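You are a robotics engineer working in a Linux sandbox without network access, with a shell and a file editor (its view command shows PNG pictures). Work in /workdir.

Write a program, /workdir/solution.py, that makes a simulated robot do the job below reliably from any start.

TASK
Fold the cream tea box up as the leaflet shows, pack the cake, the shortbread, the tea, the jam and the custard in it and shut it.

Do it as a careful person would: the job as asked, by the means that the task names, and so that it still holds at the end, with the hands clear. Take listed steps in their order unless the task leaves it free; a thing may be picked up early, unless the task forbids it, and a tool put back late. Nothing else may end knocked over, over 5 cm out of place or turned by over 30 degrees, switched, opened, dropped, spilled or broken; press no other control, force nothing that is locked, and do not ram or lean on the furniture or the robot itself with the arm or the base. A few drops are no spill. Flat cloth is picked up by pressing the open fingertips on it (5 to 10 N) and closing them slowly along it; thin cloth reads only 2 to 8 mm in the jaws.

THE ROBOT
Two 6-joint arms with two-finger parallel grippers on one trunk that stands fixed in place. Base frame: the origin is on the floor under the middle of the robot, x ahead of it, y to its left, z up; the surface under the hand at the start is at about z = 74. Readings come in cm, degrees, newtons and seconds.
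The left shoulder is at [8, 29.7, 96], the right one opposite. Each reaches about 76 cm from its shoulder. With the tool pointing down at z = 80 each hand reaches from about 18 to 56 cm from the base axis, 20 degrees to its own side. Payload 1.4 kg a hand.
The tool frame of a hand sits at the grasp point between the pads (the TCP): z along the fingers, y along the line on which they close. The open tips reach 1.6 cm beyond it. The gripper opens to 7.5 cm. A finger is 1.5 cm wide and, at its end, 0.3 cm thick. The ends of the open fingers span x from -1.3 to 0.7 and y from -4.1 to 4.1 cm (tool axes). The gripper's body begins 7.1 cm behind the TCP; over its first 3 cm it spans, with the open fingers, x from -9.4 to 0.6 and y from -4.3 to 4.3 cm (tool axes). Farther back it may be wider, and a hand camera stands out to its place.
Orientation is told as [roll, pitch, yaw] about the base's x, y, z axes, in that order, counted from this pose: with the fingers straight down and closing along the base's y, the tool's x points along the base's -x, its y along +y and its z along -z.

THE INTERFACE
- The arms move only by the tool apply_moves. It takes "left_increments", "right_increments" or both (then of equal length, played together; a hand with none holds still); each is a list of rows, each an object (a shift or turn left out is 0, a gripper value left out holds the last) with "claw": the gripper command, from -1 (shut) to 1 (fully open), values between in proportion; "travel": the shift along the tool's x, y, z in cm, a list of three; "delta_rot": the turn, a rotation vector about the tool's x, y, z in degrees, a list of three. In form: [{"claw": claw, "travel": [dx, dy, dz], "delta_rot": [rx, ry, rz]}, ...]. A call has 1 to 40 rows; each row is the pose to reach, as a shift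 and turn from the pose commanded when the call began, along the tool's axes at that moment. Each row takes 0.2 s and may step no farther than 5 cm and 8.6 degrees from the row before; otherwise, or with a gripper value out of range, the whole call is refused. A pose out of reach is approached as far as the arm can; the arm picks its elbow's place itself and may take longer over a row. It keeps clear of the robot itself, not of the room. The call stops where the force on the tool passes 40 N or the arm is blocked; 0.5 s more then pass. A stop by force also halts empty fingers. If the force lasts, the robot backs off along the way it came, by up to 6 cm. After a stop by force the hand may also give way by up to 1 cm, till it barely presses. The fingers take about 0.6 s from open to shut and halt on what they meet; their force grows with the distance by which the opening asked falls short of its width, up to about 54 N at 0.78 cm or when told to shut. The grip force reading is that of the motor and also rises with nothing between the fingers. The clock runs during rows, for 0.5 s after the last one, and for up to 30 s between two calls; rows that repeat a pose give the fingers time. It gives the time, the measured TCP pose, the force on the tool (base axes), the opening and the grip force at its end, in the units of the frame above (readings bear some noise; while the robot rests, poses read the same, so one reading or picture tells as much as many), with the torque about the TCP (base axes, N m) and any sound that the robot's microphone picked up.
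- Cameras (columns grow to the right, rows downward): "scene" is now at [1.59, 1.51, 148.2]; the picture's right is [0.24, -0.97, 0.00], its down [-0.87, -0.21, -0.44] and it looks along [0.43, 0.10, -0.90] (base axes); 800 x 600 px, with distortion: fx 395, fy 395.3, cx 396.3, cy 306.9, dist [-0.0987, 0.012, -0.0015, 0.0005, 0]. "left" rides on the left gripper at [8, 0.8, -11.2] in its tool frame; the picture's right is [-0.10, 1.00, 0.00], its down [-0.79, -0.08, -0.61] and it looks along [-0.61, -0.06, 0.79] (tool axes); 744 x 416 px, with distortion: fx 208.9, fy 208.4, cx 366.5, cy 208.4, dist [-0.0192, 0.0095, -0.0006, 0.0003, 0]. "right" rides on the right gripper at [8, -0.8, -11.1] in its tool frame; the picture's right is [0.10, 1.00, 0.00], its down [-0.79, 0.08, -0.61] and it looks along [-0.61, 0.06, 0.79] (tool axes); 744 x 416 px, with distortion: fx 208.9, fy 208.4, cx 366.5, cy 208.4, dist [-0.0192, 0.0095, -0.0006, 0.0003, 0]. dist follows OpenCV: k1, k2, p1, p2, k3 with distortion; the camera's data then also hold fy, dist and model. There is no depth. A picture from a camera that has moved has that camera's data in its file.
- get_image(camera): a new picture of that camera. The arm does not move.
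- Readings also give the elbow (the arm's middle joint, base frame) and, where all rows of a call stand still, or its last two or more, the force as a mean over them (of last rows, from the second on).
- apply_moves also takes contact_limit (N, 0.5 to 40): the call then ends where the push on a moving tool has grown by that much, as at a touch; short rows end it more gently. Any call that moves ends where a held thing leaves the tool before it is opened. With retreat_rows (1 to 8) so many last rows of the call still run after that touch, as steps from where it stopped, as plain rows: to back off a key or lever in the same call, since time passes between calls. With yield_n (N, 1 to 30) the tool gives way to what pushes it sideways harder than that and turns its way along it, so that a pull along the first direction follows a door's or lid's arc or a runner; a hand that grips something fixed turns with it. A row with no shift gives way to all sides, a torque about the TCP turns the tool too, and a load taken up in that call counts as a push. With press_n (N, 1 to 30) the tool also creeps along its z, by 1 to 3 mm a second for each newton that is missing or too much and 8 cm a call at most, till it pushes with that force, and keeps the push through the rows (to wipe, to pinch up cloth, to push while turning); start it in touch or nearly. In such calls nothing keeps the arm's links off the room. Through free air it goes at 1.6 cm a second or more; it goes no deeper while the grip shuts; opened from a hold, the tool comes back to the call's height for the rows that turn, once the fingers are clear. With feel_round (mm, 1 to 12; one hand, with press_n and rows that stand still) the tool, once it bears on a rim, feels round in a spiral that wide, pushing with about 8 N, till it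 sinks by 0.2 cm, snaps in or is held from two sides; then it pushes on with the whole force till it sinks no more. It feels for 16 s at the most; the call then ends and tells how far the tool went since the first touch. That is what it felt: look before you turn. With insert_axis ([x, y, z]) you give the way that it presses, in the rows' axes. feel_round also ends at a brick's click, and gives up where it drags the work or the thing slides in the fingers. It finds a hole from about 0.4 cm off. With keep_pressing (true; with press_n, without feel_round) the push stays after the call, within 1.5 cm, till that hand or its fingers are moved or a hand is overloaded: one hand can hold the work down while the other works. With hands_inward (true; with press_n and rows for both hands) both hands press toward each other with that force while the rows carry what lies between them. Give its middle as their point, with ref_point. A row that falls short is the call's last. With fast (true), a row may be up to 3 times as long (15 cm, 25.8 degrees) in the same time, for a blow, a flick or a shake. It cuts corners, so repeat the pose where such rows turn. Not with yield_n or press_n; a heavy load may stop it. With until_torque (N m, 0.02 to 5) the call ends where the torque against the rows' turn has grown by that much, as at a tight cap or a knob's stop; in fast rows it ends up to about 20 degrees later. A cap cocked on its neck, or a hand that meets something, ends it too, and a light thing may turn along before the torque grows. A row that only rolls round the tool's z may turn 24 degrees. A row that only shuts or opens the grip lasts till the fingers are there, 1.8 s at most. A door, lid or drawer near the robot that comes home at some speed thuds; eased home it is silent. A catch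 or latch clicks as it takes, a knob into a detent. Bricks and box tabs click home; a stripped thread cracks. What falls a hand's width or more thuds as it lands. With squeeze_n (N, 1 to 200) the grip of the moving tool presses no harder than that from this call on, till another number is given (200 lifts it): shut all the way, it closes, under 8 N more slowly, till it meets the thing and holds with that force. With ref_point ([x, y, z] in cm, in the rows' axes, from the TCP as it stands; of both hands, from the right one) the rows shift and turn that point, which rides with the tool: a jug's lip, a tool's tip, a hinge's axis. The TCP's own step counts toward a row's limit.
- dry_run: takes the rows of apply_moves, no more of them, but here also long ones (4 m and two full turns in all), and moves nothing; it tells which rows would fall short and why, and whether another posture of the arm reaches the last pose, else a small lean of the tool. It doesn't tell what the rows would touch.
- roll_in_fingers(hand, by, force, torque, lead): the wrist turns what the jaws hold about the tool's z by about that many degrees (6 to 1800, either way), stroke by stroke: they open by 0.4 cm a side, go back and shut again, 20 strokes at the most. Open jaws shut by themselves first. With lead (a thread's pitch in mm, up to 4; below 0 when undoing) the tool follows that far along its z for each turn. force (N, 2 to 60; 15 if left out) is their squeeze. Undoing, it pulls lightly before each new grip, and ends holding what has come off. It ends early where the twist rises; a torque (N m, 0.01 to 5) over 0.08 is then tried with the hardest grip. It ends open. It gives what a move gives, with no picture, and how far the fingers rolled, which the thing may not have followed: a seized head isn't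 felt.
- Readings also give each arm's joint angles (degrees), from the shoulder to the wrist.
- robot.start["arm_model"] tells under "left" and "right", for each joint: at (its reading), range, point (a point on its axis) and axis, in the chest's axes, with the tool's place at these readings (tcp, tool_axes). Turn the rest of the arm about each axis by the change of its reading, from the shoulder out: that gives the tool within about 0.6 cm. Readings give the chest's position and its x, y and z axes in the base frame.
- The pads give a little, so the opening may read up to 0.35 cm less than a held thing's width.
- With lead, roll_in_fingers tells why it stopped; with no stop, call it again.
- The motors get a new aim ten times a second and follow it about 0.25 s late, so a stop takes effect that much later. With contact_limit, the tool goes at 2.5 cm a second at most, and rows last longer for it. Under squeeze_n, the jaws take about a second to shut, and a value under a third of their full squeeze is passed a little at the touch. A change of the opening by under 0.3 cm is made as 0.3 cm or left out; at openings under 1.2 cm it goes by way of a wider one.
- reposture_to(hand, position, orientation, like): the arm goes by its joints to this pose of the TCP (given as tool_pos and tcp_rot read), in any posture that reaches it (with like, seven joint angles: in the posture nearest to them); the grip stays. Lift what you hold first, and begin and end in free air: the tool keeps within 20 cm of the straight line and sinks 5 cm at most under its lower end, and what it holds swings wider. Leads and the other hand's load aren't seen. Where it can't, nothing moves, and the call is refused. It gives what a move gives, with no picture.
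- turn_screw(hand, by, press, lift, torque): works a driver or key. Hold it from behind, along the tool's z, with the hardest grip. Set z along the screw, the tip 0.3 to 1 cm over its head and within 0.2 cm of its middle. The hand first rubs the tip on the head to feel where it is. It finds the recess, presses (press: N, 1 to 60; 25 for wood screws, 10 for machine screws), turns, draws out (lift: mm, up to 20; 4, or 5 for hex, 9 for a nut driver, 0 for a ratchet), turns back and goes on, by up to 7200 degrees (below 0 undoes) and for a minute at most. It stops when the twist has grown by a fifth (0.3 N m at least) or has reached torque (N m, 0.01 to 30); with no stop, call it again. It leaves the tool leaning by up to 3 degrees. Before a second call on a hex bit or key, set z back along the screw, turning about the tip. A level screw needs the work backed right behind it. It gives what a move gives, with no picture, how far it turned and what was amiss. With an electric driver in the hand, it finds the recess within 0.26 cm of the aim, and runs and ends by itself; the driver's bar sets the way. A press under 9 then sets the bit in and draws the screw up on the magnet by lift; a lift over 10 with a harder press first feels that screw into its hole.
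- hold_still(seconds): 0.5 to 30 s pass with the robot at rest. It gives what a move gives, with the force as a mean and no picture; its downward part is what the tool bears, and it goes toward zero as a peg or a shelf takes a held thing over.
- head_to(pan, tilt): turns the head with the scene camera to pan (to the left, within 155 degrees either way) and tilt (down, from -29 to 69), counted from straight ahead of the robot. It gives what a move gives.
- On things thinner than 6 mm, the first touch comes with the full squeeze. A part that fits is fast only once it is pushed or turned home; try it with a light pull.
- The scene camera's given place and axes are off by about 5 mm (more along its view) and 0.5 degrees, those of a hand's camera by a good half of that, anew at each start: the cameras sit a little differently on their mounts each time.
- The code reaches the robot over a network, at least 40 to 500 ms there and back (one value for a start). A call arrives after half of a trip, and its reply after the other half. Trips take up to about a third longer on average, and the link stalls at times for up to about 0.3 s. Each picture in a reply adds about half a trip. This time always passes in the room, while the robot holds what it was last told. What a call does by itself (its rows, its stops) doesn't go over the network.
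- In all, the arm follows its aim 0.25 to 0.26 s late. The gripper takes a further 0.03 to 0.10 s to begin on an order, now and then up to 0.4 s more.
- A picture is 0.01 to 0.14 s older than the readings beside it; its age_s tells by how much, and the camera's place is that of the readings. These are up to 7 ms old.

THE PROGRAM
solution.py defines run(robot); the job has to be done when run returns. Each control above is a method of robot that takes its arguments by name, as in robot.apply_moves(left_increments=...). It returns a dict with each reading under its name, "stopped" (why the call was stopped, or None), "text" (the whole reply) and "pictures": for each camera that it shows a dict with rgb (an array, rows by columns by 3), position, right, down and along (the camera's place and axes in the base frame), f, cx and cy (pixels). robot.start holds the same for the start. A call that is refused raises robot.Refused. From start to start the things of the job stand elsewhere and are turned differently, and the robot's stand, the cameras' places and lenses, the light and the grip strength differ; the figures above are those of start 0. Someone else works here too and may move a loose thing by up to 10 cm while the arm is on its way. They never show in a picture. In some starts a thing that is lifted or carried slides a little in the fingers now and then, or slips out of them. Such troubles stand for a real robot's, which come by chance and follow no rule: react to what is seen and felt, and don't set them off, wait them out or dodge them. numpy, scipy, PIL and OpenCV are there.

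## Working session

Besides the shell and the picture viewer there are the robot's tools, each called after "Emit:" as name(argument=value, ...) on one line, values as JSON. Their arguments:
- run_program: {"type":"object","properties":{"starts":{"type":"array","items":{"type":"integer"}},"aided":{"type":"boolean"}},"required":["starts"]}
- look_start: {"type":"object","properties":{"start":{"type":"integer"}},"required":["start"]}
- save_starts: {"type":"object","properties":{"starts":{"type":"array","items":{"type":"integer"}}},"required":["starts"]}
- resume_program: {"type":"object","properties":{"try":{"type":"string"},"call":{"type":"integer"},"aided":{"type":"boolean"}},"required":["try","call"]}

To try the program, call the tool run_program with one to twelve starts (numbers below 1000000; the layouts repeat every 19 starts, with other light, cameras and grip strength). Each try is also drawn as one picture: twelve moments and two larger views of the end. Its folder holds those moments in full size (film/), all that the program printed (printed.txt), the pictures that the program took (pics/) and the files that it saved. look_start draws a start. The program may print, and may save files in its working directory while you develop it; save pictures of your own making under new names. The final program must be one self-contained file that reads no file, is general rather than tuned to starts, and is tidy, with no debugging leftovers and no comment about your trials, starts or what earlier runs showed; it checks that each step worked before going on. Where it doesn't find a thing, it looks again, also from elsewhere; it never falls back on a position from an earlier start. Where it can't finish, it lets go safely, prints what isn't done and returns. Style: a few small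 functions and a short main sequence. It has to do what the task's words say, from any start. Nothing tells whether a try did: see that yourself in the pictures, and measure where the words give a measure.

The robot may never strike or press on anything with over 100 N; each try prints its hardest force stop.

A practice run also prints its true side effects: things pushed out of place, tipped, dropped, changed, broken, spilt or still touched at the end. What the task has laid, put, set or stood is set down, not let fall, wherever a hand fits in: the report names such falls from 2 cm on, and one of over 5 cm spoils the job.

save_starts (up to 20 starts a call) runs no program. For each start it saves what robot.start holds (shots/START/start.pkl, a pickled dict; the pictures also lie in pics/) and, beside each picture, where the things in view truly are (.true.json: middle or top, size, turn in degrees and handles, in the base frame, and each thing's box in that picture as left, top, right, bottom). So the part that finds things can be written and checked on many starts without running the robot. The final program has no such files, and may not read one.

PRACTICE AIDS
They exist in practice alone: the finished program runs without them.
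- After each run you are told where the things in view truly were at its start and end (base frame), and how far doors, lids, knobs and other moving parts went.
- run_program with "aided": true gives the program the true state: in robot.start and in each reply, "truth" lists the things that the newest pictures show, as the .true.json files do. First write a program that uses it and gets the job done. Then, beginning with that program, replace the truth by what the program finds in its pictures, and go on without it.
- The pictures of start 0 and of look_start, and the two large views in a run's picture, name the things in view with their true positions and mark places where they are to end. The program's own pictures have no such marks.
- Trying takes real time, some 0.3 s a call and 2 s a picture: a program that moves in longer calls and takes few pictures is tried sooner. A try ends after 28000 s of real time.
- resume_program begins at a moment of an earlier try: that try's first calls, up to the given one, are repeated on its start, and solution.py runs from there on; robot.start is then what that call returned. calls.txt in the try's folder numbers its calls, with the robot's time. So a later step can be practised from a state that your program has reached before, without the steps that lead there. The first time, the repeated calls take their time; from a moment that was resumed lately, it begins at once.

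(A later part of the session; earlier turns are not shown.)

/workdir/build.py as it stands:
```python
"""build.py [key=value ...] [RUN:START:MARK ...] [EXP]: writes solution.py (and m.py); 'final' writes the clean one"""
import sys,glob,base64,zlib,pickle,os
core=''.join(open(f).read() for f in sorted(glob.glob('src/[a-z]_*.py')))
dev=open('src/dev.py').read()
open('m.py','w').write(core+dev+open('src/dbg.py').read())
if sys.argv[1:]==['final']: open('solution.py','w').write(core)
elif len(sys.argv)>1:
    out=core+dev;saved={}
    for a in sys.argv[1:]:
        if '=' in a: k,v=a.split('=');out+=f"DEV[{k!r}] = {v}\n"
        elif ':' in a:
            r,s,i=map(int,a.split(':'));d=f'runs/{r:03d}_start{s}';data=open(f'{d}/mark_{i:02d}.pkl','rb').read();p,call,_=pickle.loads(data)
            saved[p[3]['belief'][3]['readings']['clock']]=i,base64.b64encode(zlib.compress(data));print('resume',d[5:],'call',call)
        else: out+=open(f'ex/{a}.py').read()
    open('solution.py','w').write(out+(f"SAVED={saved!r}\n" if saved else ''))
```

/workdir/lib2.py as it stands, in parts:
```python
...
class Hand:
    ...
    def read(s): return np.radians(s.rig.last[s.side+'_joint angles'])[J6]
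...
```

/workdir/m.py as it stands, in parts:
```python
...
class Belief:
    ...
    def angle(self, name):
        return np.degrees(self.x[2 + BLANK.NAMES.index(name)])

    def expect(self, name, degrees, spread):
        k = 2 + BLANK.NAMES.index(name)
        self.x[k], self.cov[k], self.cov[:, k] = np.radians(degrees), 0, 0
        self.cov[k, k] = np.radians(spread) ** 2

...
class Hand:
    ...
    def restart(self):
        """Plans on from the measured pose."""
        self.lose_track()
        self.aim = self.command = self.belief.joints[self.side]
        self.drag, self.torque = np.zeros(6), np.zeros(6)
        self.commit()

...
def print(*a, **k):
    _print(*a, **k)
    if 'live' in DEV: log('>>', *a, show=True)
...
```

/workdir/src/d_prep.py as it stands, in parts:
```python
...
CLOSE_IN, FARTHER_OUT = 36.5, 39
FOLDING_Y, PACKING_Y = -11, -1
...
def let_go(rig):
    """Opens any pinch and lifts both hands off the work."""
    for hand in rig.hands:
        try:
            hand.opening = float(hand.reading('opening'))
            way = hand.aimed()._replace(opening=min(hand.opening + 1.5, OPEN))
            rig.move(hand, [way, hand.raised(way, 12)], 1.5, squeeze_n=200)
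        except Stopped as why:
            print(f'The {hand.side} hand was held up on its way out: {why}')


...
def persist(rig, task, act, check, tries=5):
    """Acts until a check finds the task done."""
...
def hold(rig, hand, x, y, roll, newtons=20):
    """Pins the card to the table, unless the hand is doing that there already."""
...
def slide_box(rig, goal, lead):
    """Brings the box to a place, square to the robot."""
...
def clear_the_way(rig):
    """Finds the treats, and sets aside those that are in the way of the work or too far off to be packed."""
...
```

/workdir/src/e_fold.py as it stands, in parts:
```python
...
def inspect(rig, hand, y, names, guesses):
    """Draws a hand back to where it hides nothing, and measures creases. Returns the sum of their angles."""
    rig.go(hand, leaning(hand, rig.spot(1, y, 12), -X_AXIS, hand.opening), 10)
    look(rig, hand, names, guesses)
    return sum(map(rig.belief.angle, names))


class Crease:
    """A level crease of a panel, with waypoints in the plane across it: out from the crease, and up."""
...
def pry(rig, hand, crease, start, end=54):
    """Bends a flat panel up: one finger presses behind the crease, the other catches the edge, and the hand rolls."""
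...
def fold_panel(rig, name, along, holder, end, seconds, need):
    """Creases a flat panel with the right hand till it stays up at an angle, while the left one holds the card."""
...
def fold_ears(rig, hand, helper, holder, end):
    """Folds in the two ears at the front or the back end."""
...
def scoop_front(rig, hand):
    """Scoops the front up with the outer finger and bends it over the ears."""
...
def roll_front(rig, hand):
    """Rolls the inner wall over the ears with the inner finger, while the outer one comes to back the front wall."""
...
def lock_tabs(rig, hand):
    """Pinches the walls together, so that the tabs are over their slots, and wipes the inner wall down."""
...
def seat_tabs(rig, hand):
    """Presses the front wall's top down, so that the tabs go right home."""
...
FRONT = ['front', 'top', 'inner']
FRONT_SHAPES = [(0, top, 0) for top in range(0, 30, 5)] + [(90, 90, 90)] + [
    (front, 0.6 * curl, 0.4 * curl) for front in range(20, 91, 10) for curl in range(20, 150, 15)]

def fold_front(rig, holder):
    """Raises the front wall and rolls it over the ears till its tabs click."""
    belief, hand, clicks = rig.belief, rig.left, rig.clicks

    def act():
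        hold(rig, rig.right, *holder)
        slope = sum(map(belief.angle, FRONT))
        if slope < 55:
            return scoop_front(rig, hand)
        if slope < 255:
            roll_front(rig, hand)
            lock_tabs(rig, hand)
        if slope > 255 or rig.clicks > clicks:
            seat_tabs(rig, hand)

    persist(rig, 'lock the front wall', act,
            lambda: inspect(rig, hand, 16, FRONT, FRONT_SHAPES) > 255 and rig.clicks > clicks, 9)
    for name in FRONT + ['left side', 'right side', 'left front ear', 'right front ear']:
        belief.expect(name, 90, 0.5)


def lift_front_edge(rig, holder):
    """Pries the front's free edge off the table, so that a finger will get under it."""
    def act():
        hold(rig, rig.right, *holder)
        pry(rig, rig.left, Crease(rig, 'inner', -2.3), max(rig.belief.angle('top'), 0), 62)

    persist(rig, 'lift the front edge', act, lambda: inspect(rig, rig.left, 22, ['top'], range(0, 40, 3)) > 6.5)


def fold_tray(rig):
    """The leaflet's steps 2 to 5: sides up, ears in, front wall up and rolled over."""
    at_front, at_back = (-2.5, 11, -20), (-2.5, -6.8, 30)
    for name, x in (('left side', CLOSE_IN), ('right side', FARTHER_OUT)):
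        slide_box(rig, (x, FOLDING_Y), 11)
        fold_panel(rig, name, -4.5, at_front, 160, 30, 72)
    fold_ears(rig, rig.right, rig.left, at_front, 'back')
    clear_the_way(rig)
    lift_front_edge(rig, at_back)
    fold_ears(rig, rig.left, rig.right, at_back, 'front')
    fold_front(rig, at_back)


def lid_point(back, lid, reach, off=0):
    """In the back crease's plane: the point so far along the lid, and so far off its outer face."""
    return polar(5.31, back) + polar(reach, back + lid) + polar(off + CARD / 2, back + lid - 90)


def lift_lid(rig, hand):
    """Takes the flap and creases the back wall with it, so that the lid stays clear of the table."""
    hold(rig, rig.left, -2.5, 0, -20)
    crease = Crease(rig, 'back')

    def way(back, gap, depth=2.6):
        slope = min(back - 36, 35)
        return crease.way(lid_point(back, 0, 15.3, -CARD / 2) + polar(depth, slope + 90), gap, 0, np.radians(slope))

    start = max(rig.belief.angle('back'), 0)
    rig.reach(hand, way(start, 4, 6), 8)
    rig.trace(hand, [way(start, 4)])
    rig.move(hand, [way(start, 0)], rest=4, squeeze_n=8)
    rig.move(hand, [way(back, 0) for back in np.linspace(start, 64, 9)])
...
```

```bash
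cd /workdir && python3 - <<'E'
s=open('src/e_fold.py').read()
a=s.index('def fold_front(');b=s.index('def lid_point(')
s=s[:a]+'''def lift_front_edge(rig, holder):
    """Pries the front's free edge off the table, so that a finger will get under it."""
    def act():
        hold(rig, rig.right, *holder)
        pry(rig, rig.left, Crease(rig, 'inner', -2.3), max(rig.belief.angle('top'), 0), 62)

    persist(rig, 'lift the front edge', act, lambda: inspect(rig, rig.left, 22, ['top'], range(0, 40, 3)) > 6.5)


def fold_front(rig, holder):
    """Raises the front wall and rolls it over the ears till its tabs click."""
    belief, hand, clicks = rig.belief, rig.left, rig.clicks

    def act():
        if sum(map(belief.angle, FRONT)) < 5:
            lift_front_edge(rig, holder)
        hold(rig, rig.right, *holder)
        slope = sum(map(belief.angle, FRONT))
        if slope < 55:
            return scoop_front(rig, hand)
        if slope < 255:
            roll_front(rig, hand)
            lock_tabs(rig, hand)
        if slope > 255 or rig.clicks > clicks:
            seat_tabs(rig, hand)

    persist(rig, 'lock the front wall', act,
            lambda: inspect(rig, hand, 16, FRONT, FRONT_SHAPES) > 255 and rig.clicks > clicks, 9)
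    for name in FRONT + ['left side', 'right side', 'left front ear', 'right front ear']:
        belief.expect(name, 90, 0.5)


def fold_tray(rig):
    """The leaflet's steps 2 to 5: sides up, ears in, front wall up and rolled over."""
    at_front, at_back = (-2.5, 11, -20), (-2.5, -6.8, 30)
    lift_front_edge(rig, at_back)
    for name, x in (('left side', CLOSE_IN), ('right side', FARTHER_OUT)):
        slide_box(rig, (x, FOLDING_Y), 11)
        fold_panel(rig, name, -4.5, at_front, 160, 30, 72)
    fold_ears(rig, rig.right, rig.left, at_front, 'back')
    clear_the_way(rig)
    fold_ears(rig, rig.left, rig.right, at_back, 'front')
    fold_front(rig, at_back)


'''+s[b:]
open('src/e_fold.py','w').write(s)
s=open('src/d_prep.py').read()
s=s.replace('''    """Opens any pinch and lifts both hands off the work."""
    for hand in rig.hands:
        try:
''','''    """Opens any pinch and lifts both hands off the work. A hand that is held up tries again after the other."""
    hands = list(rig.hands)
    for hand in itertools.islice(hands, 5):
        try:
''').replace('''        except Stopped as why:
            print(f'The {hand.side} hand was held up on its way out: {why}')
''','''        except (Stopped, rig.robot.Refused) as why:
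            print(f'The {hand.side} hand was held up on its way out: {why}')
            hand.restart()
            hands.append(hand)
''')
open('src/d_prep.py','w').write(s)
E
python3 build.py cheat=1; (OMP_NUM_THREADS=1 timeout 500 python3 t6.py 13 2>&1 | tail -20) & (OMP_NUM_THREADS=1 timeout 500 python3 t6.py 10 2>&1 | tail -20); wait
```

```text
  cake [55. 13.]->[28. 31.] lean 12 roll 0 room 2.1;  shor [64. 21.]->[39. 32.] lean 30 roll -0 room 2.0;The box is folded, packed and shut.

start 13 robot s 1247 cpu 26
(6, 'drag_box') 2.2 left-table
 (17, 'drag_box') 2.3 left-table
 (18, 'pry') 1.1 right.r1-beam
 (26, 'drag_box') 1.6 left-table
 (29, 'hold') -1.0 left-table
 (29, 'pry') 1.7 right.r1-beam
 (30, 'hold') 2.0 left-table
 (31, 'hold') 2.3 left-table
 (32, 'hold') -0.5 left-table

max y of low hand by x: {20: -99.0, 25: 12.3, 30: 14.8, 35: 14.8, 40: 16.6, 45: 16.2, 50: 16.9, 55: 5.6}
leans 14pryl:14 24lock_tabsl:2 32lift_lidr:6 36putl:2
  cust [38. 12.]->[30. 28.] lean 0 roll 0 room 1.8;  jam [37.  3.]->[39. 28.] lean 0 roll 0 room 2.1;  tea [48.  7.]->[48. 28.] lean 3 roll 0 room 1.7;  cake [54. 15.]->[34. 21.] lean 0 roll 0 room 2.1;  shor [63.  8.]->[44. 21.] lean 34 roll -12 room 1.3;  shor [44. 21.]->[32. -4.] lean 9 roll 9 room 0.9;The box is folded, packed and shut.

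start 10 robot s 1337 cpu 33
(6, 'drag_box') 2.4 left-table
 (17, 'drag_box') 2.3 left-table
 (18, 'pry') 1.1 right.r1-beam
 (26, 'drag_box') 1.5 left-table
 (29, 'hold') 1.9 left-table
 (30, 'hold') -0.9 left-table
 (31, 'hold') -0.5 left-table
 (32, 'hold') 2.3 left-table

max y of low hand by x: {20: -99.0, 25: 12.3, 30: 14.8, 35: 14.8, 40: 16.6, 45: 16.2, 50: 16.9, 55: 5.6}
leans 4calibratel:14 5pickl:2 14pryl:14 24lock_tabsl:2 32lift_lidr:6 36putl:2
```

Emit:
run_program(starts=[9,5,10,4], aided=true)

```text
start 9: the program ran to its end; ended at 1179 s after 637 calls; force stops 0; side effects: none; picture: runs/067_start9/film.png
truly, at the start (base frame, cm): cream tea box middle [39.3, -10.7, 74.1], turned 177.0 degrees; cake middle [24.3, 31.7, 75.2], turned 40.0 degrees; cream tea box inside top [39.3, -10.8, 74.3], turned 177.0 degrees; shortbread middle [30.7, 14.3, 75.0], turned -126.0 degrees; tea middle [47.9, 35.7, 74.9], turned -82.0 degrees; jam middle [53.3, 17.2, 75.0], turned -121.0 degrees; custard middle [43.6, 19.3, 75.2], turned 138.0 degrees; cream tea box right front ear middle [27.6, 0.7, 74.1], turned to -0.0 degrees (shut 90.0, open 0.0); cream tea box right side middle [27.0, -10.0, 74.1], turned to 0.0 degrees (shut 90.0, open 0.0); cream tea box front wall middle [39.9, 0.1, 74.1], turned to -0.0 degrees (shut 90.0, open 0.0); cream tea box wall top middle [40.1, 3.1, 74.1], turned to -0.0 degrees (shut 90.0, open 0.0); cream tea box right back ear middle [26.4, -20.7, 74.1], turned to 0.0 degrees (shut 90.0, open 0.0); cream tea box inner wall middle [40.2, 6.1, 74.1], turned to -0.0 degrees (shut 90.0, open 0.0); cream tea box back wall middle [38.7, -21.5, 74.1], turned to -0.0 degrees (shut 90.0, open 0.0); cream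 tea box left front ear middle [52.2, -0.6, 74.1], turned to -0.0 degrees (shut 90.0, open 0.0); cream tea box left side middle [51.6, -11.4, 74.1], turned to 0.0 degrees (shut 90.0, open 0.0)
truly, at the end (base frame, cm): cream tea box middle [35.9, -0.7, 74.1], turned 178.0 degrees; cake middle [24.3, 31.7, 75.2], turned 40.0 degrees; cream tea box inside top [35.9, -0.9, 74.3], turned 178.0 degrees; shortbread middle [33.9, 29.2, 75.0], turned 179.0 degrees; tea middle [47.9, 35.7, 74.9], turned -82.0 degrees; jam middle [27.6, 21.7, 75.0], turned -170.0 degrees; custard middle [43.6, 19.3, 75.2], turned 138.0 degrees; cream tea box lid flap middle [35.0, -29.6, 80.8], turned to 50.2 degrees (shut 90.0, open 0.0); cream tea box wall top middle [36.1, 7.2, 79.5], turned to 81.4 degrees (shut 90.0, open 0.0); cream tea box inner wall middle [36.1, 6.8, 76.9], turned to 97.7 degrees (shut 90.0, open 0.0); cream tea box right side middle [26.2, -0.4, 76.8], turned to 89.9 degrees (shut 90.0, open 0.0); cream tea box front wall middle [36.1, 7.5, 76.8], turned to 89.5 degrees (shut 90.0, open 0.0); cream tea box right back ear middle [28.9, -8.5, 76.8], turned to 85.9 degrees (shut 90.0, open 0.0); cream tea box left front ear middle [42.9, 6.9, 76.9], turned to 89.9 degrees (shut 90.0, open 0.0); cream tea box left side middle [45.6, -1.0, 76.8], turned to 88.7 degrees (shut 90.0, open 0.0); cream tea box left back ear middle [42.5, -9.2, 76.9], turned to 80.8 degrees (shut 90.0, open 0.0)
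truly, parts that move: cream tea box right front ear turns from 90 (shut) to 0 (open) degrees: -0 at the start, -23.6 to 146.1 on the way, 89.6 at the end; cream tea box right side turns from 90 (shut) to 0 (open) degrees: 0 at the start, 0 to 146.2 on the way, 89.9 at the end; cream tea box front wall turns from 90 (shut) to 0 (open) degrees: -0 at the start, -0.1 to 91.6 on the way, 89.5 at the end; cream tea box wall top turns from 90 (shut) to 0 (open) degrees: -0 at the start, -0 to 98.3 on the way, 81.4 at the end; cream tea box right back ear turns from 90 (shut) to 0 (open) degrees: 0 at the start, -24 to 152.9 on the way, 85.9 at the end; cream tea box inner wall turns from 90 (shut) to 0 (open) degrees: -0 at the start, -1.4 to 109 on the way, 97.7 at the end; cream tea box back wall turns from 90 (shut) to 0 (open) degrees: -0 at the start, -1.5 to 24 on the way, 2.4 at the end; cream tea box left front ear turns from 90 (shut) to 0 (open) degrees: -0 at the start, -13.9 to 154.9 on the way, 89.9 at the end
Stopped while trying to lock the front wall: stopped in row 4 (left hand): the arm was blocked; the commanded pose is now the measured one
Stopped while trying to lock the front wall: stopped in row 4 (left hand): the arm was blocked (hand on something outside); the commanded pose is now the measured one
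Stopped while trying to lock the front wall: stopped in row 3 (left hand): the arm was blocked; the commanded pose is now the measured one
Gave up: could not raise the back wall. Not done: crease lid, pack, shut

start 5: the program ran to its end; ended at 518 s after 305 calls; force stops 0; side effects: none; picture: runs/067_start5/film.png
truly, at the start (base frame, cm): cream tea box middle [45.4, -21.0, 74.1], turned 132.0 degrees; cake middle [54.9, 7.4, 75.2], turned -48.0 degrees; cream tea box inside top [45.3, -21.1, 74.3], turned 132.0 degrees; shortbread middle [32.3, 4.3, 75.0], turned 96.0 degrees; tea middle [39.9, 19.5, 74.9], turned 128.0 degrees; jam middle [49.0, 19.8, 75.0], turned -77.0 degrees; custard middle [70.2, 7.3, 75.2], turned 175.0 degrees; cream tea box right side middle [37.2, -11.9, 74.1], turned to 0.0 degrees (shut 90.0, open 0.0); cream tea box right back ear middle [29.2, -19.1, 74.1], turned to 0.0 degrees (shut 90.0, open 0.0); cream tea box right front ear middle [45.1, -4.7, 74.1], turned to -0.0 degrees (shut 90.0, open 0.0); cream tea box back wall middle [37.4, -28.3, 74.1], turned to -0.0 degrees (shut 90.0, open 0.0); cream tea box right lid wing middle [21.9, -27.1, 74.1], turned to 0.0 degrees (shut 90.0, open 0.0); cream tea box front wall middle [53.4, -13.8, 74.1], turned to -0.0 degrees (shut 90.0, open 0.0); cream tea box lid middle [29.7, -35.2, 74.1], turned to -0.0 degrees (shut 90.0, open 0.0); cream tea box wall top middle [55.7, -11.8, 74.1], turned to -0.0 degrees (shut 90.0, open 0.0); cream tea box inner wall middle [57.8, -9.8, 74.1], turned to -0.0 degrees (shut 90.0, open 0.0)
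truly, at the end (base frame, cm): cream tea box middle [36.5, -9.9, 74.2], turned 180.0 degrees; cake middle [31.1, 39.9, 75.2], turned 21.0 degrees; cream tea box inside top [36.5, -10.1, 74.3], turned 180.0 degrees; shortbread middle [31.0, 30.7, 75.0], turned -179.0 degrees; tea middle [39.9, 19.5, 74.9], turned 128.0 degrees; jam middle [49.0, 19.8, 75.0], turned -77.0 degrees; custard middle [50.6, 31.2, 75.2], turned -170.0 degrees; cream tea box back wall middle [36.4, -20.7, 74.2], turned to 0.0 degrees (shut 90.0, open 0.0); cream tea box inner wall middle [36.6, 6.8, 74.7], turned to 1.0 degrees (shut 90.0, open 0.0); cream tea box wall top middle [36.6, 3.9, 74.2], turned to 8.3 degrees (shut 90.0, open 0.0); cream tea box right back ear middle [24.1, -20.6, 74.2], turned to 0.0 degrees (shut 90.0, open 0.0); cream tea box front wall middle [36.6, 0.9, 74.1], turned to -0.0 degrees (shut 90.0, open 0.0); cream tea box right side middle [24.2, -9.8, 74.2], turned to 0.1 degrees (shut 90.0, open 0.0); cream tea box lid middle [36.4, -31.0, 74.1], turned to -0.0 degrees (shut 90.0, open 0.0); cream tea box left back ear middle [48.7, -20.7, 74.2], turned to 0.1 degrees (shut 90.0, open 0.0); cream tea box left front ear middle [48.9, 0.8, 74.2], turned to 0.0 degrees (shut 90.0, open 0.0)
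truly, parts that move: cream tea box right side turns from 90 (shut) to 0 (open) degrees: 0 at the start, 0 to 0.1 on the way, 0.1 at the end; cream tea box right back ear turns from 90 (shut) to 0 (open) degrees: 0 at the start, 0 to 0.1 on the way, 0 at the end; cream tea box right front ear turns from 90 (shut) to 0 (open) degrees: -0 at the start, -0 to -0 on the way, 0 at the end; cream tea box back wall turns from 90 (shut) to 0 (open) degrees: -0 at the start, -0 to -0 on the way, 0 at the end; cream tea box right lid wing turns from 90 (shut) to 0 (open) degrees: 0 at the start, 0 to 0.1 on the way, 0.1 at the end; cream tea box front wall turns from 90 (shut) to 0 (open) degrees: -0 at the start, -0.1 to -0 on the way, -0 at the end; cream tea box lid turns from 90 (shut) to 0 (open) degrees: -0 at the start, -0 to -0 on the way, -0 at the end; cream tea box wall top turns from 90 (shut) to 0 (open) degrees: -0 at the start, -0 to 30.2 on the way, 8.3 at the end
Stopped while trying to slide the box into place: stopped in row 8 (left hand): the arm was blocked (hand on something outside); the commanded pose is now the measured one
Stopped while trying to slide the box into place: stopped in row 8 (left hand): the arm was blocked (hand on something outside); the commanded pose is now the measured one
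Stopped while trying to slide the box into place: stopped in row 8 (left hand): the arm was blocked (hand on something outside); the commanded pose is now the measured one
Stopped while trying to slide the box into place: out of reach
Gave up: could not lift the front edge. Not done: fold tray, crease lid, pack, shut

start 10: the program ran to its end; ended at 1006 s after 580 calls; force stops 2, the hardest at 40 N; side effects: none; picture: runs/067_start10/film.png
truly, at the start (base frame, cm): cream tea box middle [44.5, -21.6, 74.1], turned -173.0 degrees; cake middle [53.9, 15.2, 75.2], turned -110.0 degrees; cream tea box inside top [44.5, -21.8, 74.3], turned -173.0 degrees; shortbread middle [62.6, 8.1, 75.0], turned 43.0 degrees; tea middle [48.0, 6.6, 74.9], turned 102.0 degrees; jam middle [37.3, 3.1, 75.0], turned 55.0 degrees; custard middle [38.2, 12.0, 75.2], turned 160.0 degrees; cream tea box right side middle [32.3, -23.0, 74.1], turned to 0.0 degrees (shut 90.0, open 0.0); cream tea box right front ear middle [31.1, -12.4, 74.1], turned to -0.0 degrees (shut 90.0, open 0.0); cream tea box front wall middle [43.3, -10.9, 74.1], turned to -0.0 degrees (shut 90.0, open 0.0); cream tea box wall top middle [42.9, -7.9, 74.1], turned to -0.0 degrees (shut 90.0, open 0.0); cream tea box right back ear middle [33.6, -33.7, 74.1], turned to 0.0 degrees (shut 90.0, open 0.0); cream tea box inner wall middle [42.6, -5.0, 74.1], turned to -0.0 degrees (shut 90.0, open 0.0); cream tea box back wall middle [45.8, -32.4, 74.1], turned to -0.0 degrees (shut 90.0, open 0.0); cream tea box left side middle [56.8, -20.2, 74.1], turned to 0.0 degrees (shut 90.0, open 0.0); cream tea box left front ear middle [55.5, -9.5, 74.1], turned to -0.0 degrees (shut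 90.0, open 0.0)
truly, at the end (base frame, cm): cream tea box middle [40.5, -13.8, 74.2], turned -179.0 degrees; cake middle [51.9, 29.4, 75.2], turned -180.0 degrees; cream tea box inside top [40.5, -14.0, 74.3], turned -179.0 degrees; shortbread middle [49.1, 20.3, 75.0], turned -21.0 degrees; tea middle [30.8, 20.6, 74.9], turned 69.0 degrees; jam middle [41.3, 29.4, 75.0], turned 100.0 degrees; custard middle [30.7, 29.6, 75.2], turned -171.0 degrees; cream tea box inner wall middle [40.4, 0.0, 79.4], turned to 5.7 degrees (shut 90.0, open 0.0); cream tea box right back ear middle [33.5, -22.0, 77.2], turned to 85.0 degrees (shut 90.0, open 0.0); cream tea box right side middle [30.5, -13.9, 76.8], turned to 81.7 degrees (shut 90.0, open 0.0); cream tea box wall top middle [40.4, -0.7, 76.6], turned to 48.8 degrees (shut 90.0, open 0.0); cream tea box left back ear middle [47.7, -22.2, 77.1], turned to 78.9 degrees (shut 90.0, open 0.0); cream tea box right front ear middle [33.3, -5.7, 77.2], turned to 82.7 degrees (shut 90.0, open 0.0); cream tea box back wall middle [40.6, -24.7, 74.2], turned to -0.0 degrees (shut 90.0, open 0.0); cream tea box left side middle [50.4, -13.7, 76.8], turned to 84.1 degrees (shut 90.0, open 0.0); cream tea box front wall middle [40.4, -3.2, 75.2], turned to 23.1 degrees (shut 90.0, open 0.0)
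truly, parts that move: cream tea box right side turns from 90 (shut) to 0 (open) degrees: 0 at the start, 0 to 147 on the way, 81.7 at the end; cream tea box right front ear turns from 90 (shut) to 0 (open) degrees: -0 at the start, -25.8 to 148.4 on the way, 82.7 at the end; cream tea box front wall turns from 90 (shut) to 0 (open) degrees: -0 at the start, -0.1 to 91.8 on the way, 23.1 at the end; cream tea box wall top turns from 90 (shut) to 0 (open) degrees: -0 at the start, -0 to 87.2 on the way, 48.8 at the end; cream tea box right back ear turns from 90 (shut) to 0 (open) degrees: 0 at the start, -26.1 to 152.5 on the way, 85 at the end; cream tea box inner wall turns from 90 (shut) to 0 (open) degrees: -0 at the start, -1 to 17.7 on the way, 5.7 at the end; cream tea box back wall turns from 90 (shut) to 0 (open) degrees: -0 at the start, -1.6 to 7.2 on the way, -0 at the end; cream tea box left side turns from 90 (shut) to 0 (open) degrees: 0 at the start, 0 to 140.2 on the way, 84.1 at the end
Stopped while trying to lock the front wall: stopped in row 3 (left hand): the arm was blocked; the commanded pose is now the measured one
Stopped while trying to lock the front wall: stopped in row 2 (left hand): the force on the tool passed its limit at 40 N (the readings are from after the stop); the commanded pose is now the measured one
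Stopped while trying to lock the front wall: stopped in row 4 (left hand): the force on the tool passed its limit at 40 N (the readings are from after the stop); the commanded pose is now the measured one
Gave up: could not lock the front wall. Not done: fold tray, crease lid, pack, shut

start 4: the program ran to its end; ended at 986 s after 533 calls; force stops 0; side effects: none; picture: runs/067_start4/film.png
truly, at the start (base frame, cm): cream tea box middle [32.5, -9.1, 74.1], turned 147.0 degrees; cake middle [25.2, 30.5, 75.2], turned -166.0 degrees; cream tea box inside top [32.4, -9.2, 74.3], turned 147.0 degrees; shortbread middle [46.8, 20.2, 75.0], turned 110.0 degrees; tea middle [25.9, 16.0, 74.9], turned 123.0 degrees; jam middle [38.4, 17.5, 75.0], turned 0.0 degrees; custard middle [43.0, 36.0, 75.2], turned 102.0 degrees; cream tea box right side middle [22.2, -2.3, 74.1], turned to 0.0 degrees (shut 90.0, open 0.0); cream tea box right front ear middle [28.1, 6.7, 74.1], turned to -0.0 degrees (shut 90.0, open 0.0); cream tea box right back ear middle [16.3, -11.4, 74.1], turned to 0.0 degrees (shut 90.0, open 0.0); cream tea box front wall middle [38.4, 0.0, 74.1], turned to -0.0 degrees (shut 90.0, open 0.0); cream tea box back wall middle [26.6, -18.1, 74.1], turned to -0.0 degrees (shut 90.0, open 0.0); cream tea box wall top middle [40.1, 2.5, 74.1], turned to -0.0 degrees (shut 90.0, open 0.0); cream tea box inner wall middle [41.7, 5.0, 74.1], turned to -0.0 degrees (shut 90.0, open 0.0); cream tea box left side middle [42.8, -15.8, 74.1], turned to 0.0 degrees (shut 90.0, open 0.0); cream tea box left front ear middle [48.7, -6.8, 74.1], turned to -0.0 degrees (shut 90.0, open 0.0)
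truly, at the end (base frame, cm): cream tea box middle [37.9, -11.2, 74.2], turned 178.0 degrees; cake middle [25.2, 30.5, 75.2], turned -166.0 degrees; cream tea box inside top [37.9, -11.3, 74.3], turned 178.0 degrees; shortbread middle [46.8, 20.2, 75.0], turned 110.0 degrees; tea middle [35.3, 29.0, 74.9], turned 90.0 degrees; jam middle [28.9, 20.5, 75.0], turned -7.0 degrees; custard middle [43.0, 36.0, 75.2], turned 102.0 degrees; cream tea box inner wall middle [38.3, 1.4, 78.5], turned to 68.8 degrees (shut 90.0, open 0.0); cream tea box right back ear middle [30.6, -18.9, 77.2], turned to 87.1 degrees (shut 90.0, open 0.0); cream tea box wall top middle [38.3, 2.3, 75.9], turned to 30.0 degrees (shut 90.0, open 0.0); cream tea box left back ear middle [44.7, -19.5, 77.1], turned to 84.6 degrees (shut 90.0, open 0.0); cream tea box front wall middle [38.3, -0.5, 74.9], turned to 16.7 degrees (shut 90.0, open 0.0); cream tea box back wall middle [37.6, -22.0, 74.2], turned to 0.0 degrees (shut 90.0, open 0.0); cream tea box left front ear middle [45.2, -3.3, 77.1], turned to 84.5 degrees (shut 90.0, open 0.0); cream tea box right front ear middle [31.1, -2.8, 77.2], turned to 83.8 degrees (shut 90.0, open 0.0); cream tea box right side middle [27.9, -10.9, 76.8], turned to 82.2 degrees (shut 90.0, open 0.0)
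truly, parts that move: cream tea box right side turns from 90 (shut) to 0 (open) degrees: 0 at the start, 0 to 144.6 on the way, 82.2 at the end; cream tea box right front ear turns from 90 (shut) to 0 (open) degrees: -0 at the start, -19.4 to 149.2 on the way, 83.8 at the end; cream tea box right back ear turns from 90 (shut) to 0 (open) degrees: 0 at the start, -19.7 to 153.7 on the way, 87.1 at the end; cream tea box front wall turns from 90 (shut) to 0 (open) degrees: -0 at the start, -0.1 to 92.3 on the way, 16.7 at the end; cream tea box back wall turns from 90 (shut) to 0 (open) degrees: -0 at the start, -1.5 to 2.4 on the way, 0 at the end; cream tea box wall top turns from 90 (shut) to 0 (open) degrees: -0 at the start, -0 to 60.7 on the way, 30 at the end; cream tea box inner wall turns from 90 (shut) to 0 (open) degrees: -0 at the start, -1.4 to 126.4 on the way, 68.8 at the end; cream tea box left side turns from 90 (shut) to 0 (open) degrees: 0 at the start, 0 to 141.2 on the way, 81.3 at the end
Stopped while trying to lock the front wall: stopped in row 5 (left hand): the arm was blocked; the commanded pose is now the measured one
Gave up: could not lock the front wall. Not done: fold tray, crease lid, pack, shut
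```

```bash
cd /workdir; for s in 9 5; do echo == $s; cut -c1-200 runs/067_start$s/steps.log | grep -v "^>>" | sed 's/stopped in //; s/the arm was //' | tail -n +5; done
```

```text
== 9
#6 slide_box c67 t110
#6 slide the box into place c67 t110
 look 83 0.94 [36.4 -11.5 -1.] err [0.7 0.6 0.4]
 look 117 0.97 [36.4 -11.5 -1.] err [0.6 0.8 0.6]
#14 lift the front edge c117 t195
 look 134 0.97 [36.4 -11.4 -1.] err [0.6 0.7 0.5] top:4/3
 look 144 0.97 [36.4 -11.4 -1.] err [0.6 0.7 0.4] top:5/4
 look 157 0.96 [36.4 -11.4 -1.] err [0.6 0.8 0.4] top:7/6
 look 170 0.95 [36.4 -11.4 -1.] err [0.6 0.8 0.4] top:8/9
#15 slide_box c170 t278
#16 fold the left side c170 t278
 look 185 0.93 [36.1 -11.6 -2.] err [0.6 0.7 0.9] LS:21?/21
 look 199 0.94 [35.9 -11.6 -2.] err [0.6 0.7 0.5] LS:85?/88
#17 slide_box c199 t361
#17 slide the box into place c199 t361
 look 210 0.91 [38.2 -11.8 -2.] err [0.6 0.8 0.8]
#18 fold the right side c210 t381
 look 227 0.91 [38.2 -11.8 -2.] err [0.5 0.7 0.8] RS:5/8
 look 239 0.94 [38.1 -11.8 -2.] err [0.6 0.7 0.7] RS:12/14
 look 256 0.83 [38.4 -11.9 -1.] err [0.6 0.7 0.6] RS:87/70 RFE:-10/2 RBE:-10?/3
#19 fold the left back ear c256 t490
 look 270 0.80 [38.4 -11.9 -1.] err [0.6 0.8 0.6] LBE:85/86 RBE:-10?/2
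#20 fold the right back ear c270 t518
 look 287 0.88 [38.4 -11.9 -1.] err [0.6 0.8 0.7] RBE:86?/87
#21 clear_the_way c287 t548
#22 fold the left front ear c289 t555
 look 310 0.91 [38.2 -11.5 -1.] err [0.7 0.8 1.] LFE:87/88 RS:83/71
#23 fold the right front ear c310 t591
 look 325 0.89 [38.2 -11.4 -1.] err [0.6 0.7 1.1] RS:83/71 RFE:82?/84 RBE:86/96
#24 lock the front wall c325 t619
 look 337 0.83 [38.2 -11.4 -1.] err [0.6 0.6 1.2] front:51/51 top:25/20 inner:6/13 RS:82/71 RFE:100?/85 RBE:86/94
 !! 354 lock_tabs+7 row 4 (left hand): blocked
 look 361 0.52 [37.6 -14.9 0.] err [0.6 4.8 1.5] front:50/82 top:18/75 inner:4/50 RS:81/72
 look 391 0.46 [38.4 -14.9 0.] err [0.7 4.9 1.] front:51/85 top:20/82 inner:6/55 RS:81/71
 !! 410 lock_tabs+7 row 4 (left hand): blocked (hand on something outside)
 look 417 0.91 [38.5 -15. 1.] err [0.7 1. 0.2] front:51/55 top:38/18 inner:6/22 RS:81/71
 !! 433 roll_front+14 row 1 (left hand): the held thing left the tool
 !! 440 lock_tabs+7 heard: click, click
 !! 442 lock_tabs+7 row 3 (left hand): blocked
 look 449 0.90 [38. -13.9 3.] err [0.7 0.8 0.4] front:90/86 top:81/90 inner:98/90 LFE:90/98
#25 clear_the_way c449 t798
#26 slide_box c451 t805
#26 slide the box into place c451 t805
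 look 471 0.82 [38. -3. -1.] err [0.5 0.7 1.2] inner:98?/89
#27 fold the flap c471 t840
 look 486 0.89 [38. -3.1 -1.] err [0.5 0.7 1.1] inner:98/90 flap:21/24
 look 498 0.86 [38. -3.1 -1.] err [0.5 0.7 1.1] flap:51/54
#28 slide_box c498 t883
#29 fold the right wing c498 t883
 look 512 0.89 [37.7 -2.6 -1.] err [0.5 0.6 0.9] RW:22/24
 look 529 0.82 [37.7 -2.6 0.] err [0.5 0.6 0.8] RW:103/97
#30 slide_box c529 t949
#30 slide the box into place c529 t949
 look 546 0.82 [36.2 -1. 0.] err [0.5 0.6 0.3] top:81?/70
#31 fold the left wing c546 t979
 look 561 0.87 [36.2 -1. 0.] err [0.5 0.5 0.3] top:81?/70 LW:7?/11
 look 570 0.85 [36.2 -1. -1.] err [0.4 0.5 1.1] top:81?/69 LW:22?/27
 look 584 0.84 [36.2 -1.1 -1.] err [0.4 0.6 0.7] top:81?/68 LW:104?/106
#32 raise the back wall c584 t1068
 look 598 0.61 [35.9 -0.7 -2.] err [0.4 0.9 0.7] top:81/68 back:5/18 lid:51?/-1
 look 607 0.77 [35.9 -0.7 -2.] err [0.4 0.6 1.] back:3/13 lid:18?/0 flap:44/54
 look 617 0.71 [35.9 -0.7 -2.] err [0.4 1. 0.7] back:3/13 lid:15?/1
 look 625 0.75 [35.9 -0.7 -2.] err [0.4 0.6 1.] back:3/12 lid:16?/2 flap:46/54
 look 635 0.71 [35.9 -0.7 -2.] err [0.4 0.9 0.9] back:2/11 lid:16?/3
end 637 t1179 real 1240 cpu 60 [35.9 -0.7 -2.] err [0.4 0.9 0.9] lid:16?/3
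== 5
#5 set the cake aside c61 t103
#5 set the custard aside c84 t136
#6 slide_box c105 t188
#6 slide the box into place c105 t188
 !! 119 drag_box+21 row 8 (left hand): blocked (hand on something outside)
 look 126 0.76 [44.7 -20.4 -47.] err [0.1 -1. -0.9]
 !! 139 drag_box+21 row 8 (left hand): blocked (hand on something outside)
 look 146 0.77 [44. -19.7 -45.] err [0.1 -1. -1.5]
 !! 160 drag_box+21 row 8 (left hand): blocked (hand on something outside)
 look 167 0.76 [43.2 -18.7 -43.] err [0. -1. -1.3]
 look 189 0.92 [37.6 -10.7 -7.] err [0.2 -0.8 -1.1]
 !! 199 drag_box+21 left hand out of reach: row 6 (row 6: the arm would meet the robot's body; short by 0.5 cm and 1.0 degrees)
 look 206 0.90 [36.5 -10. 0.] err [0.2 -0.8 -1.4]
 look 241 0.71 [36.5 -10. 0.] err [0.2 -0.9 -1.7]
#14 lift the front edge c241 t419
 look 260 0.87 [36.5 -10. 0.] err [0.1 -0.8 -1.6] top:5/3
 look 271 0.86 [36.5 -9.9 0.] err [0.1 -0.9 -1.7] top:5/3
 look 282 0.85 [36.5 -9.9 0.] err [0.1 -0.9 -1.7] top:5/3
 look 292 0.87 [36.5 -9.8 0.] err [0.1 -0.9 -1.7] top:7/4
 look 303 0.86 [36.5 -9.8 0.] err [0.1 -0.9 -1.7] top:8/6
end 305 t518 real 481 cpu 43 [36.5 -9.9 0.] err [0.1 -0.8 -1.7]
```

```bash
cd /workdir && for s in 10 4; do echo == $s; cut -c1-200 runs/067_start$s/steps.log | grep -v "^>>" | sed 's/stopped in //; s/the arm was //; s/\[.*\] err//' | sed -n '/slide the box/,$p' | awk '/^#/{printf "\n%s",$0;next}{printf "%s;",$0}'; done
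```

```text
== 10

#6 slide the box into place c137 t218 look 156 0.80  [-0.8 0.2 0.4]; look 190 0.78  [-0.8 0.1 0.6];
#14 lift the front edge c190 t309 look 207 0.93  [-0.9 0.1 0.6] top:5/3; look 217 0.93  [-0.9 0. 0.6] top:8/8;
#15 slide_box c217 t355
#16 fold the left side c217 t355 look 231 0.89  [-0.9 -0. 0.1] LS:19?/17; look 245 0.87  [-0.9 0. 0.8] LS:84?/86;
#17 slide_box c245 t438
#17 slide the box into place c245 t438 look 262 0.96  [-0.9 0.1 -0.2];
#18 fold the right side c262 t467 look 279 0.94  [-0.8 0. -0.2] RS:21/23; look 296 0.83  [-0.8 -0. -0.1] RS:88/69 RFE:-12/2 RBE:-12?/1;
#19 fold the left back ear c296 t554 look 310 0.66  [-0.9 0. -0.1] LBE:86/87 RBE:-12?/3;
#20 fold the right back ear c310 t582 look 326 0.67  [-0.9 0. -0.] RS:84/93 RBE:85?/86;
#21 clear_the_way c326 t611
#22 fold the left front ear c328 t618 look 348 0.88  [-0.9 0. 0.3] LFE:89/91;
#23 fold the right front ear c348 t654 look 362 0.90  [-0.9 0.1 0.3] RFE:83?/84;
#24 lock the front wall c362 t682 look 376 0.66  [-0.9 -0. 0.4] front:51/52 top:25/19 inner:6/11; !! 393 lock_tabs+7 row 3 (left hand): blocked; look 400 0.50  [-1. 3.9 -0.3] front:51/80 top:18/81 inner:4/54; !! 427 lock_tabs+9 row 2 (left hand): the force on the tool passed its limit at 40 N; look 434 0.44  [-1.2 5. 0.2] front:50/93 top:19/72 inner:5/48 LS:91?/84 RS:82/95; look 460 0.41  [-0.9 4.4 -0.3] front:33/77 top:39/64 inner:6/43 LFE:89?/81; look 483 0.56  [-0.9 4.5 -0.3] front:33/78 top:39/86 inner:6/58 LFE:89?/75 RS:82/70; !! 500 lock_tabs+7 row 4 (left hand): the force on the tool passed its limit at 40 N; look 507 0.48  [-1. 5.2 -0.8] front:26/79 top:42/83 inner:6/55 LS:84/96 LFE:89?/74 LBE:77/85 RS:82/72 RFE:83/74; look 532 0.52  [-0.9 5.2 -0.9] front:24/80 top:46/75 inner:6/50 LFE:89?/76 RS:82/70; look 552 0.53  [-0.9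 5.2 -0.8] front:23/79 top:46/83 inner:6/55 LFE:89?/76 RS:82/70; look 578 0.52  [-0.9 5. -1.] front:23/80 top:49/82 inner:6/55 LFE:89?/76 RS:82/70;end 580 t1006 real 1036 cpu 55  [-0.9 5. -1.] LFE:89?/76;== 4

#6 slide the box into place c64 t108 look 89 0.95  [0.4 0.5 0.6]; look 109 0.96  [0.4 0.5 0.6]; look 129 0.95  [0.5 0.5 0.9]; look 161 0.97  [0.6 0.9 1.2];
#14 lift the front edge c161 t288 look 178 0.96  [0.5 1. 1.4] top:4/2; look 188 0.97  [0.4 0.9 1.4] top:5/3; look 199 0.96  [0.4 1. 1.4] top:7/11;
#15 slide_box c199 t353
#16 fold the left side c199 t353 look 215 0.95  [0.5 0.9 1.5] LS:2?/3; look 224 0.94  [0.5 0.9 1.8] LS:19?/19; look 240 0.93  [0.5 0.9 1.3] LS:84?/87;
#17 slide_box c240 t462
#17 slide the box into place c240 t462 look 259 0.97  [0.5 1. 1.3];
#18 fold the right side c259 t493 look 275 0.95  [0.5 1. 2.1] RS:14/15; look 291 0.82  [0.5 1. 1.7] RS:86/70 RFE:-8/3 RBE:-8?/2;
#19 fold the left back ear c291 t580 look 305 0.82  [0.5 1. 1.7] LBE:85/86 RBE:-8?/2;
#20 fold the right back ear c305 t609 look 322 0.90  [0.5 1. 1.7] RBE:87?/89;
#21 clear_the_way c322 t641
#22 fold the left front ear c324 t648 look 343 0.85  [0.5 1. 1.2] LFE:87/91;
#23 fold the right front ear c343 t683 look 358 0.85  [0.5 1. 1.3] RFE:84?/85;
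#24 lock the front wall c358 t712 look 373 0.72  [0.4 0.9 1.3] front:51/52 top:22/16 inner:9/8; !! 393 lock_tabs+7 row 5 (left hand): blocked; look 400 0.85  [0.5 1. 1.4] front:53/52 top:26/46 inner:57/36 RS:85/71; look 424 0.78  [0.5 1. 1.3] front:53/53 top:32/57 inner:70/41; look 441 0.88  [0.6 1.1 1.1] front:17/15 top:33/60 inner:71/44; look 458 0.85  [0.6 1. 0.9] front:16/15 top:30/57 inner:67/41; look 476 0.85  [0.5 1. 1.8] front:17/15 top:30/58 inner:69/42; look 494 0.84  [0.6 1. 1.7] front:17/15 top:30/58 inner:69/43; look 512 0.85  [0.5 1. 1.7] front:16/15 top:30/57 inner:68/41; look 531 0.84  [0.5 1.1 1.6] front:17/15 top:30/58 inner:69/42;end 533 t986 real 1068 cpu 52  [0.6 1.2 1.6];
```

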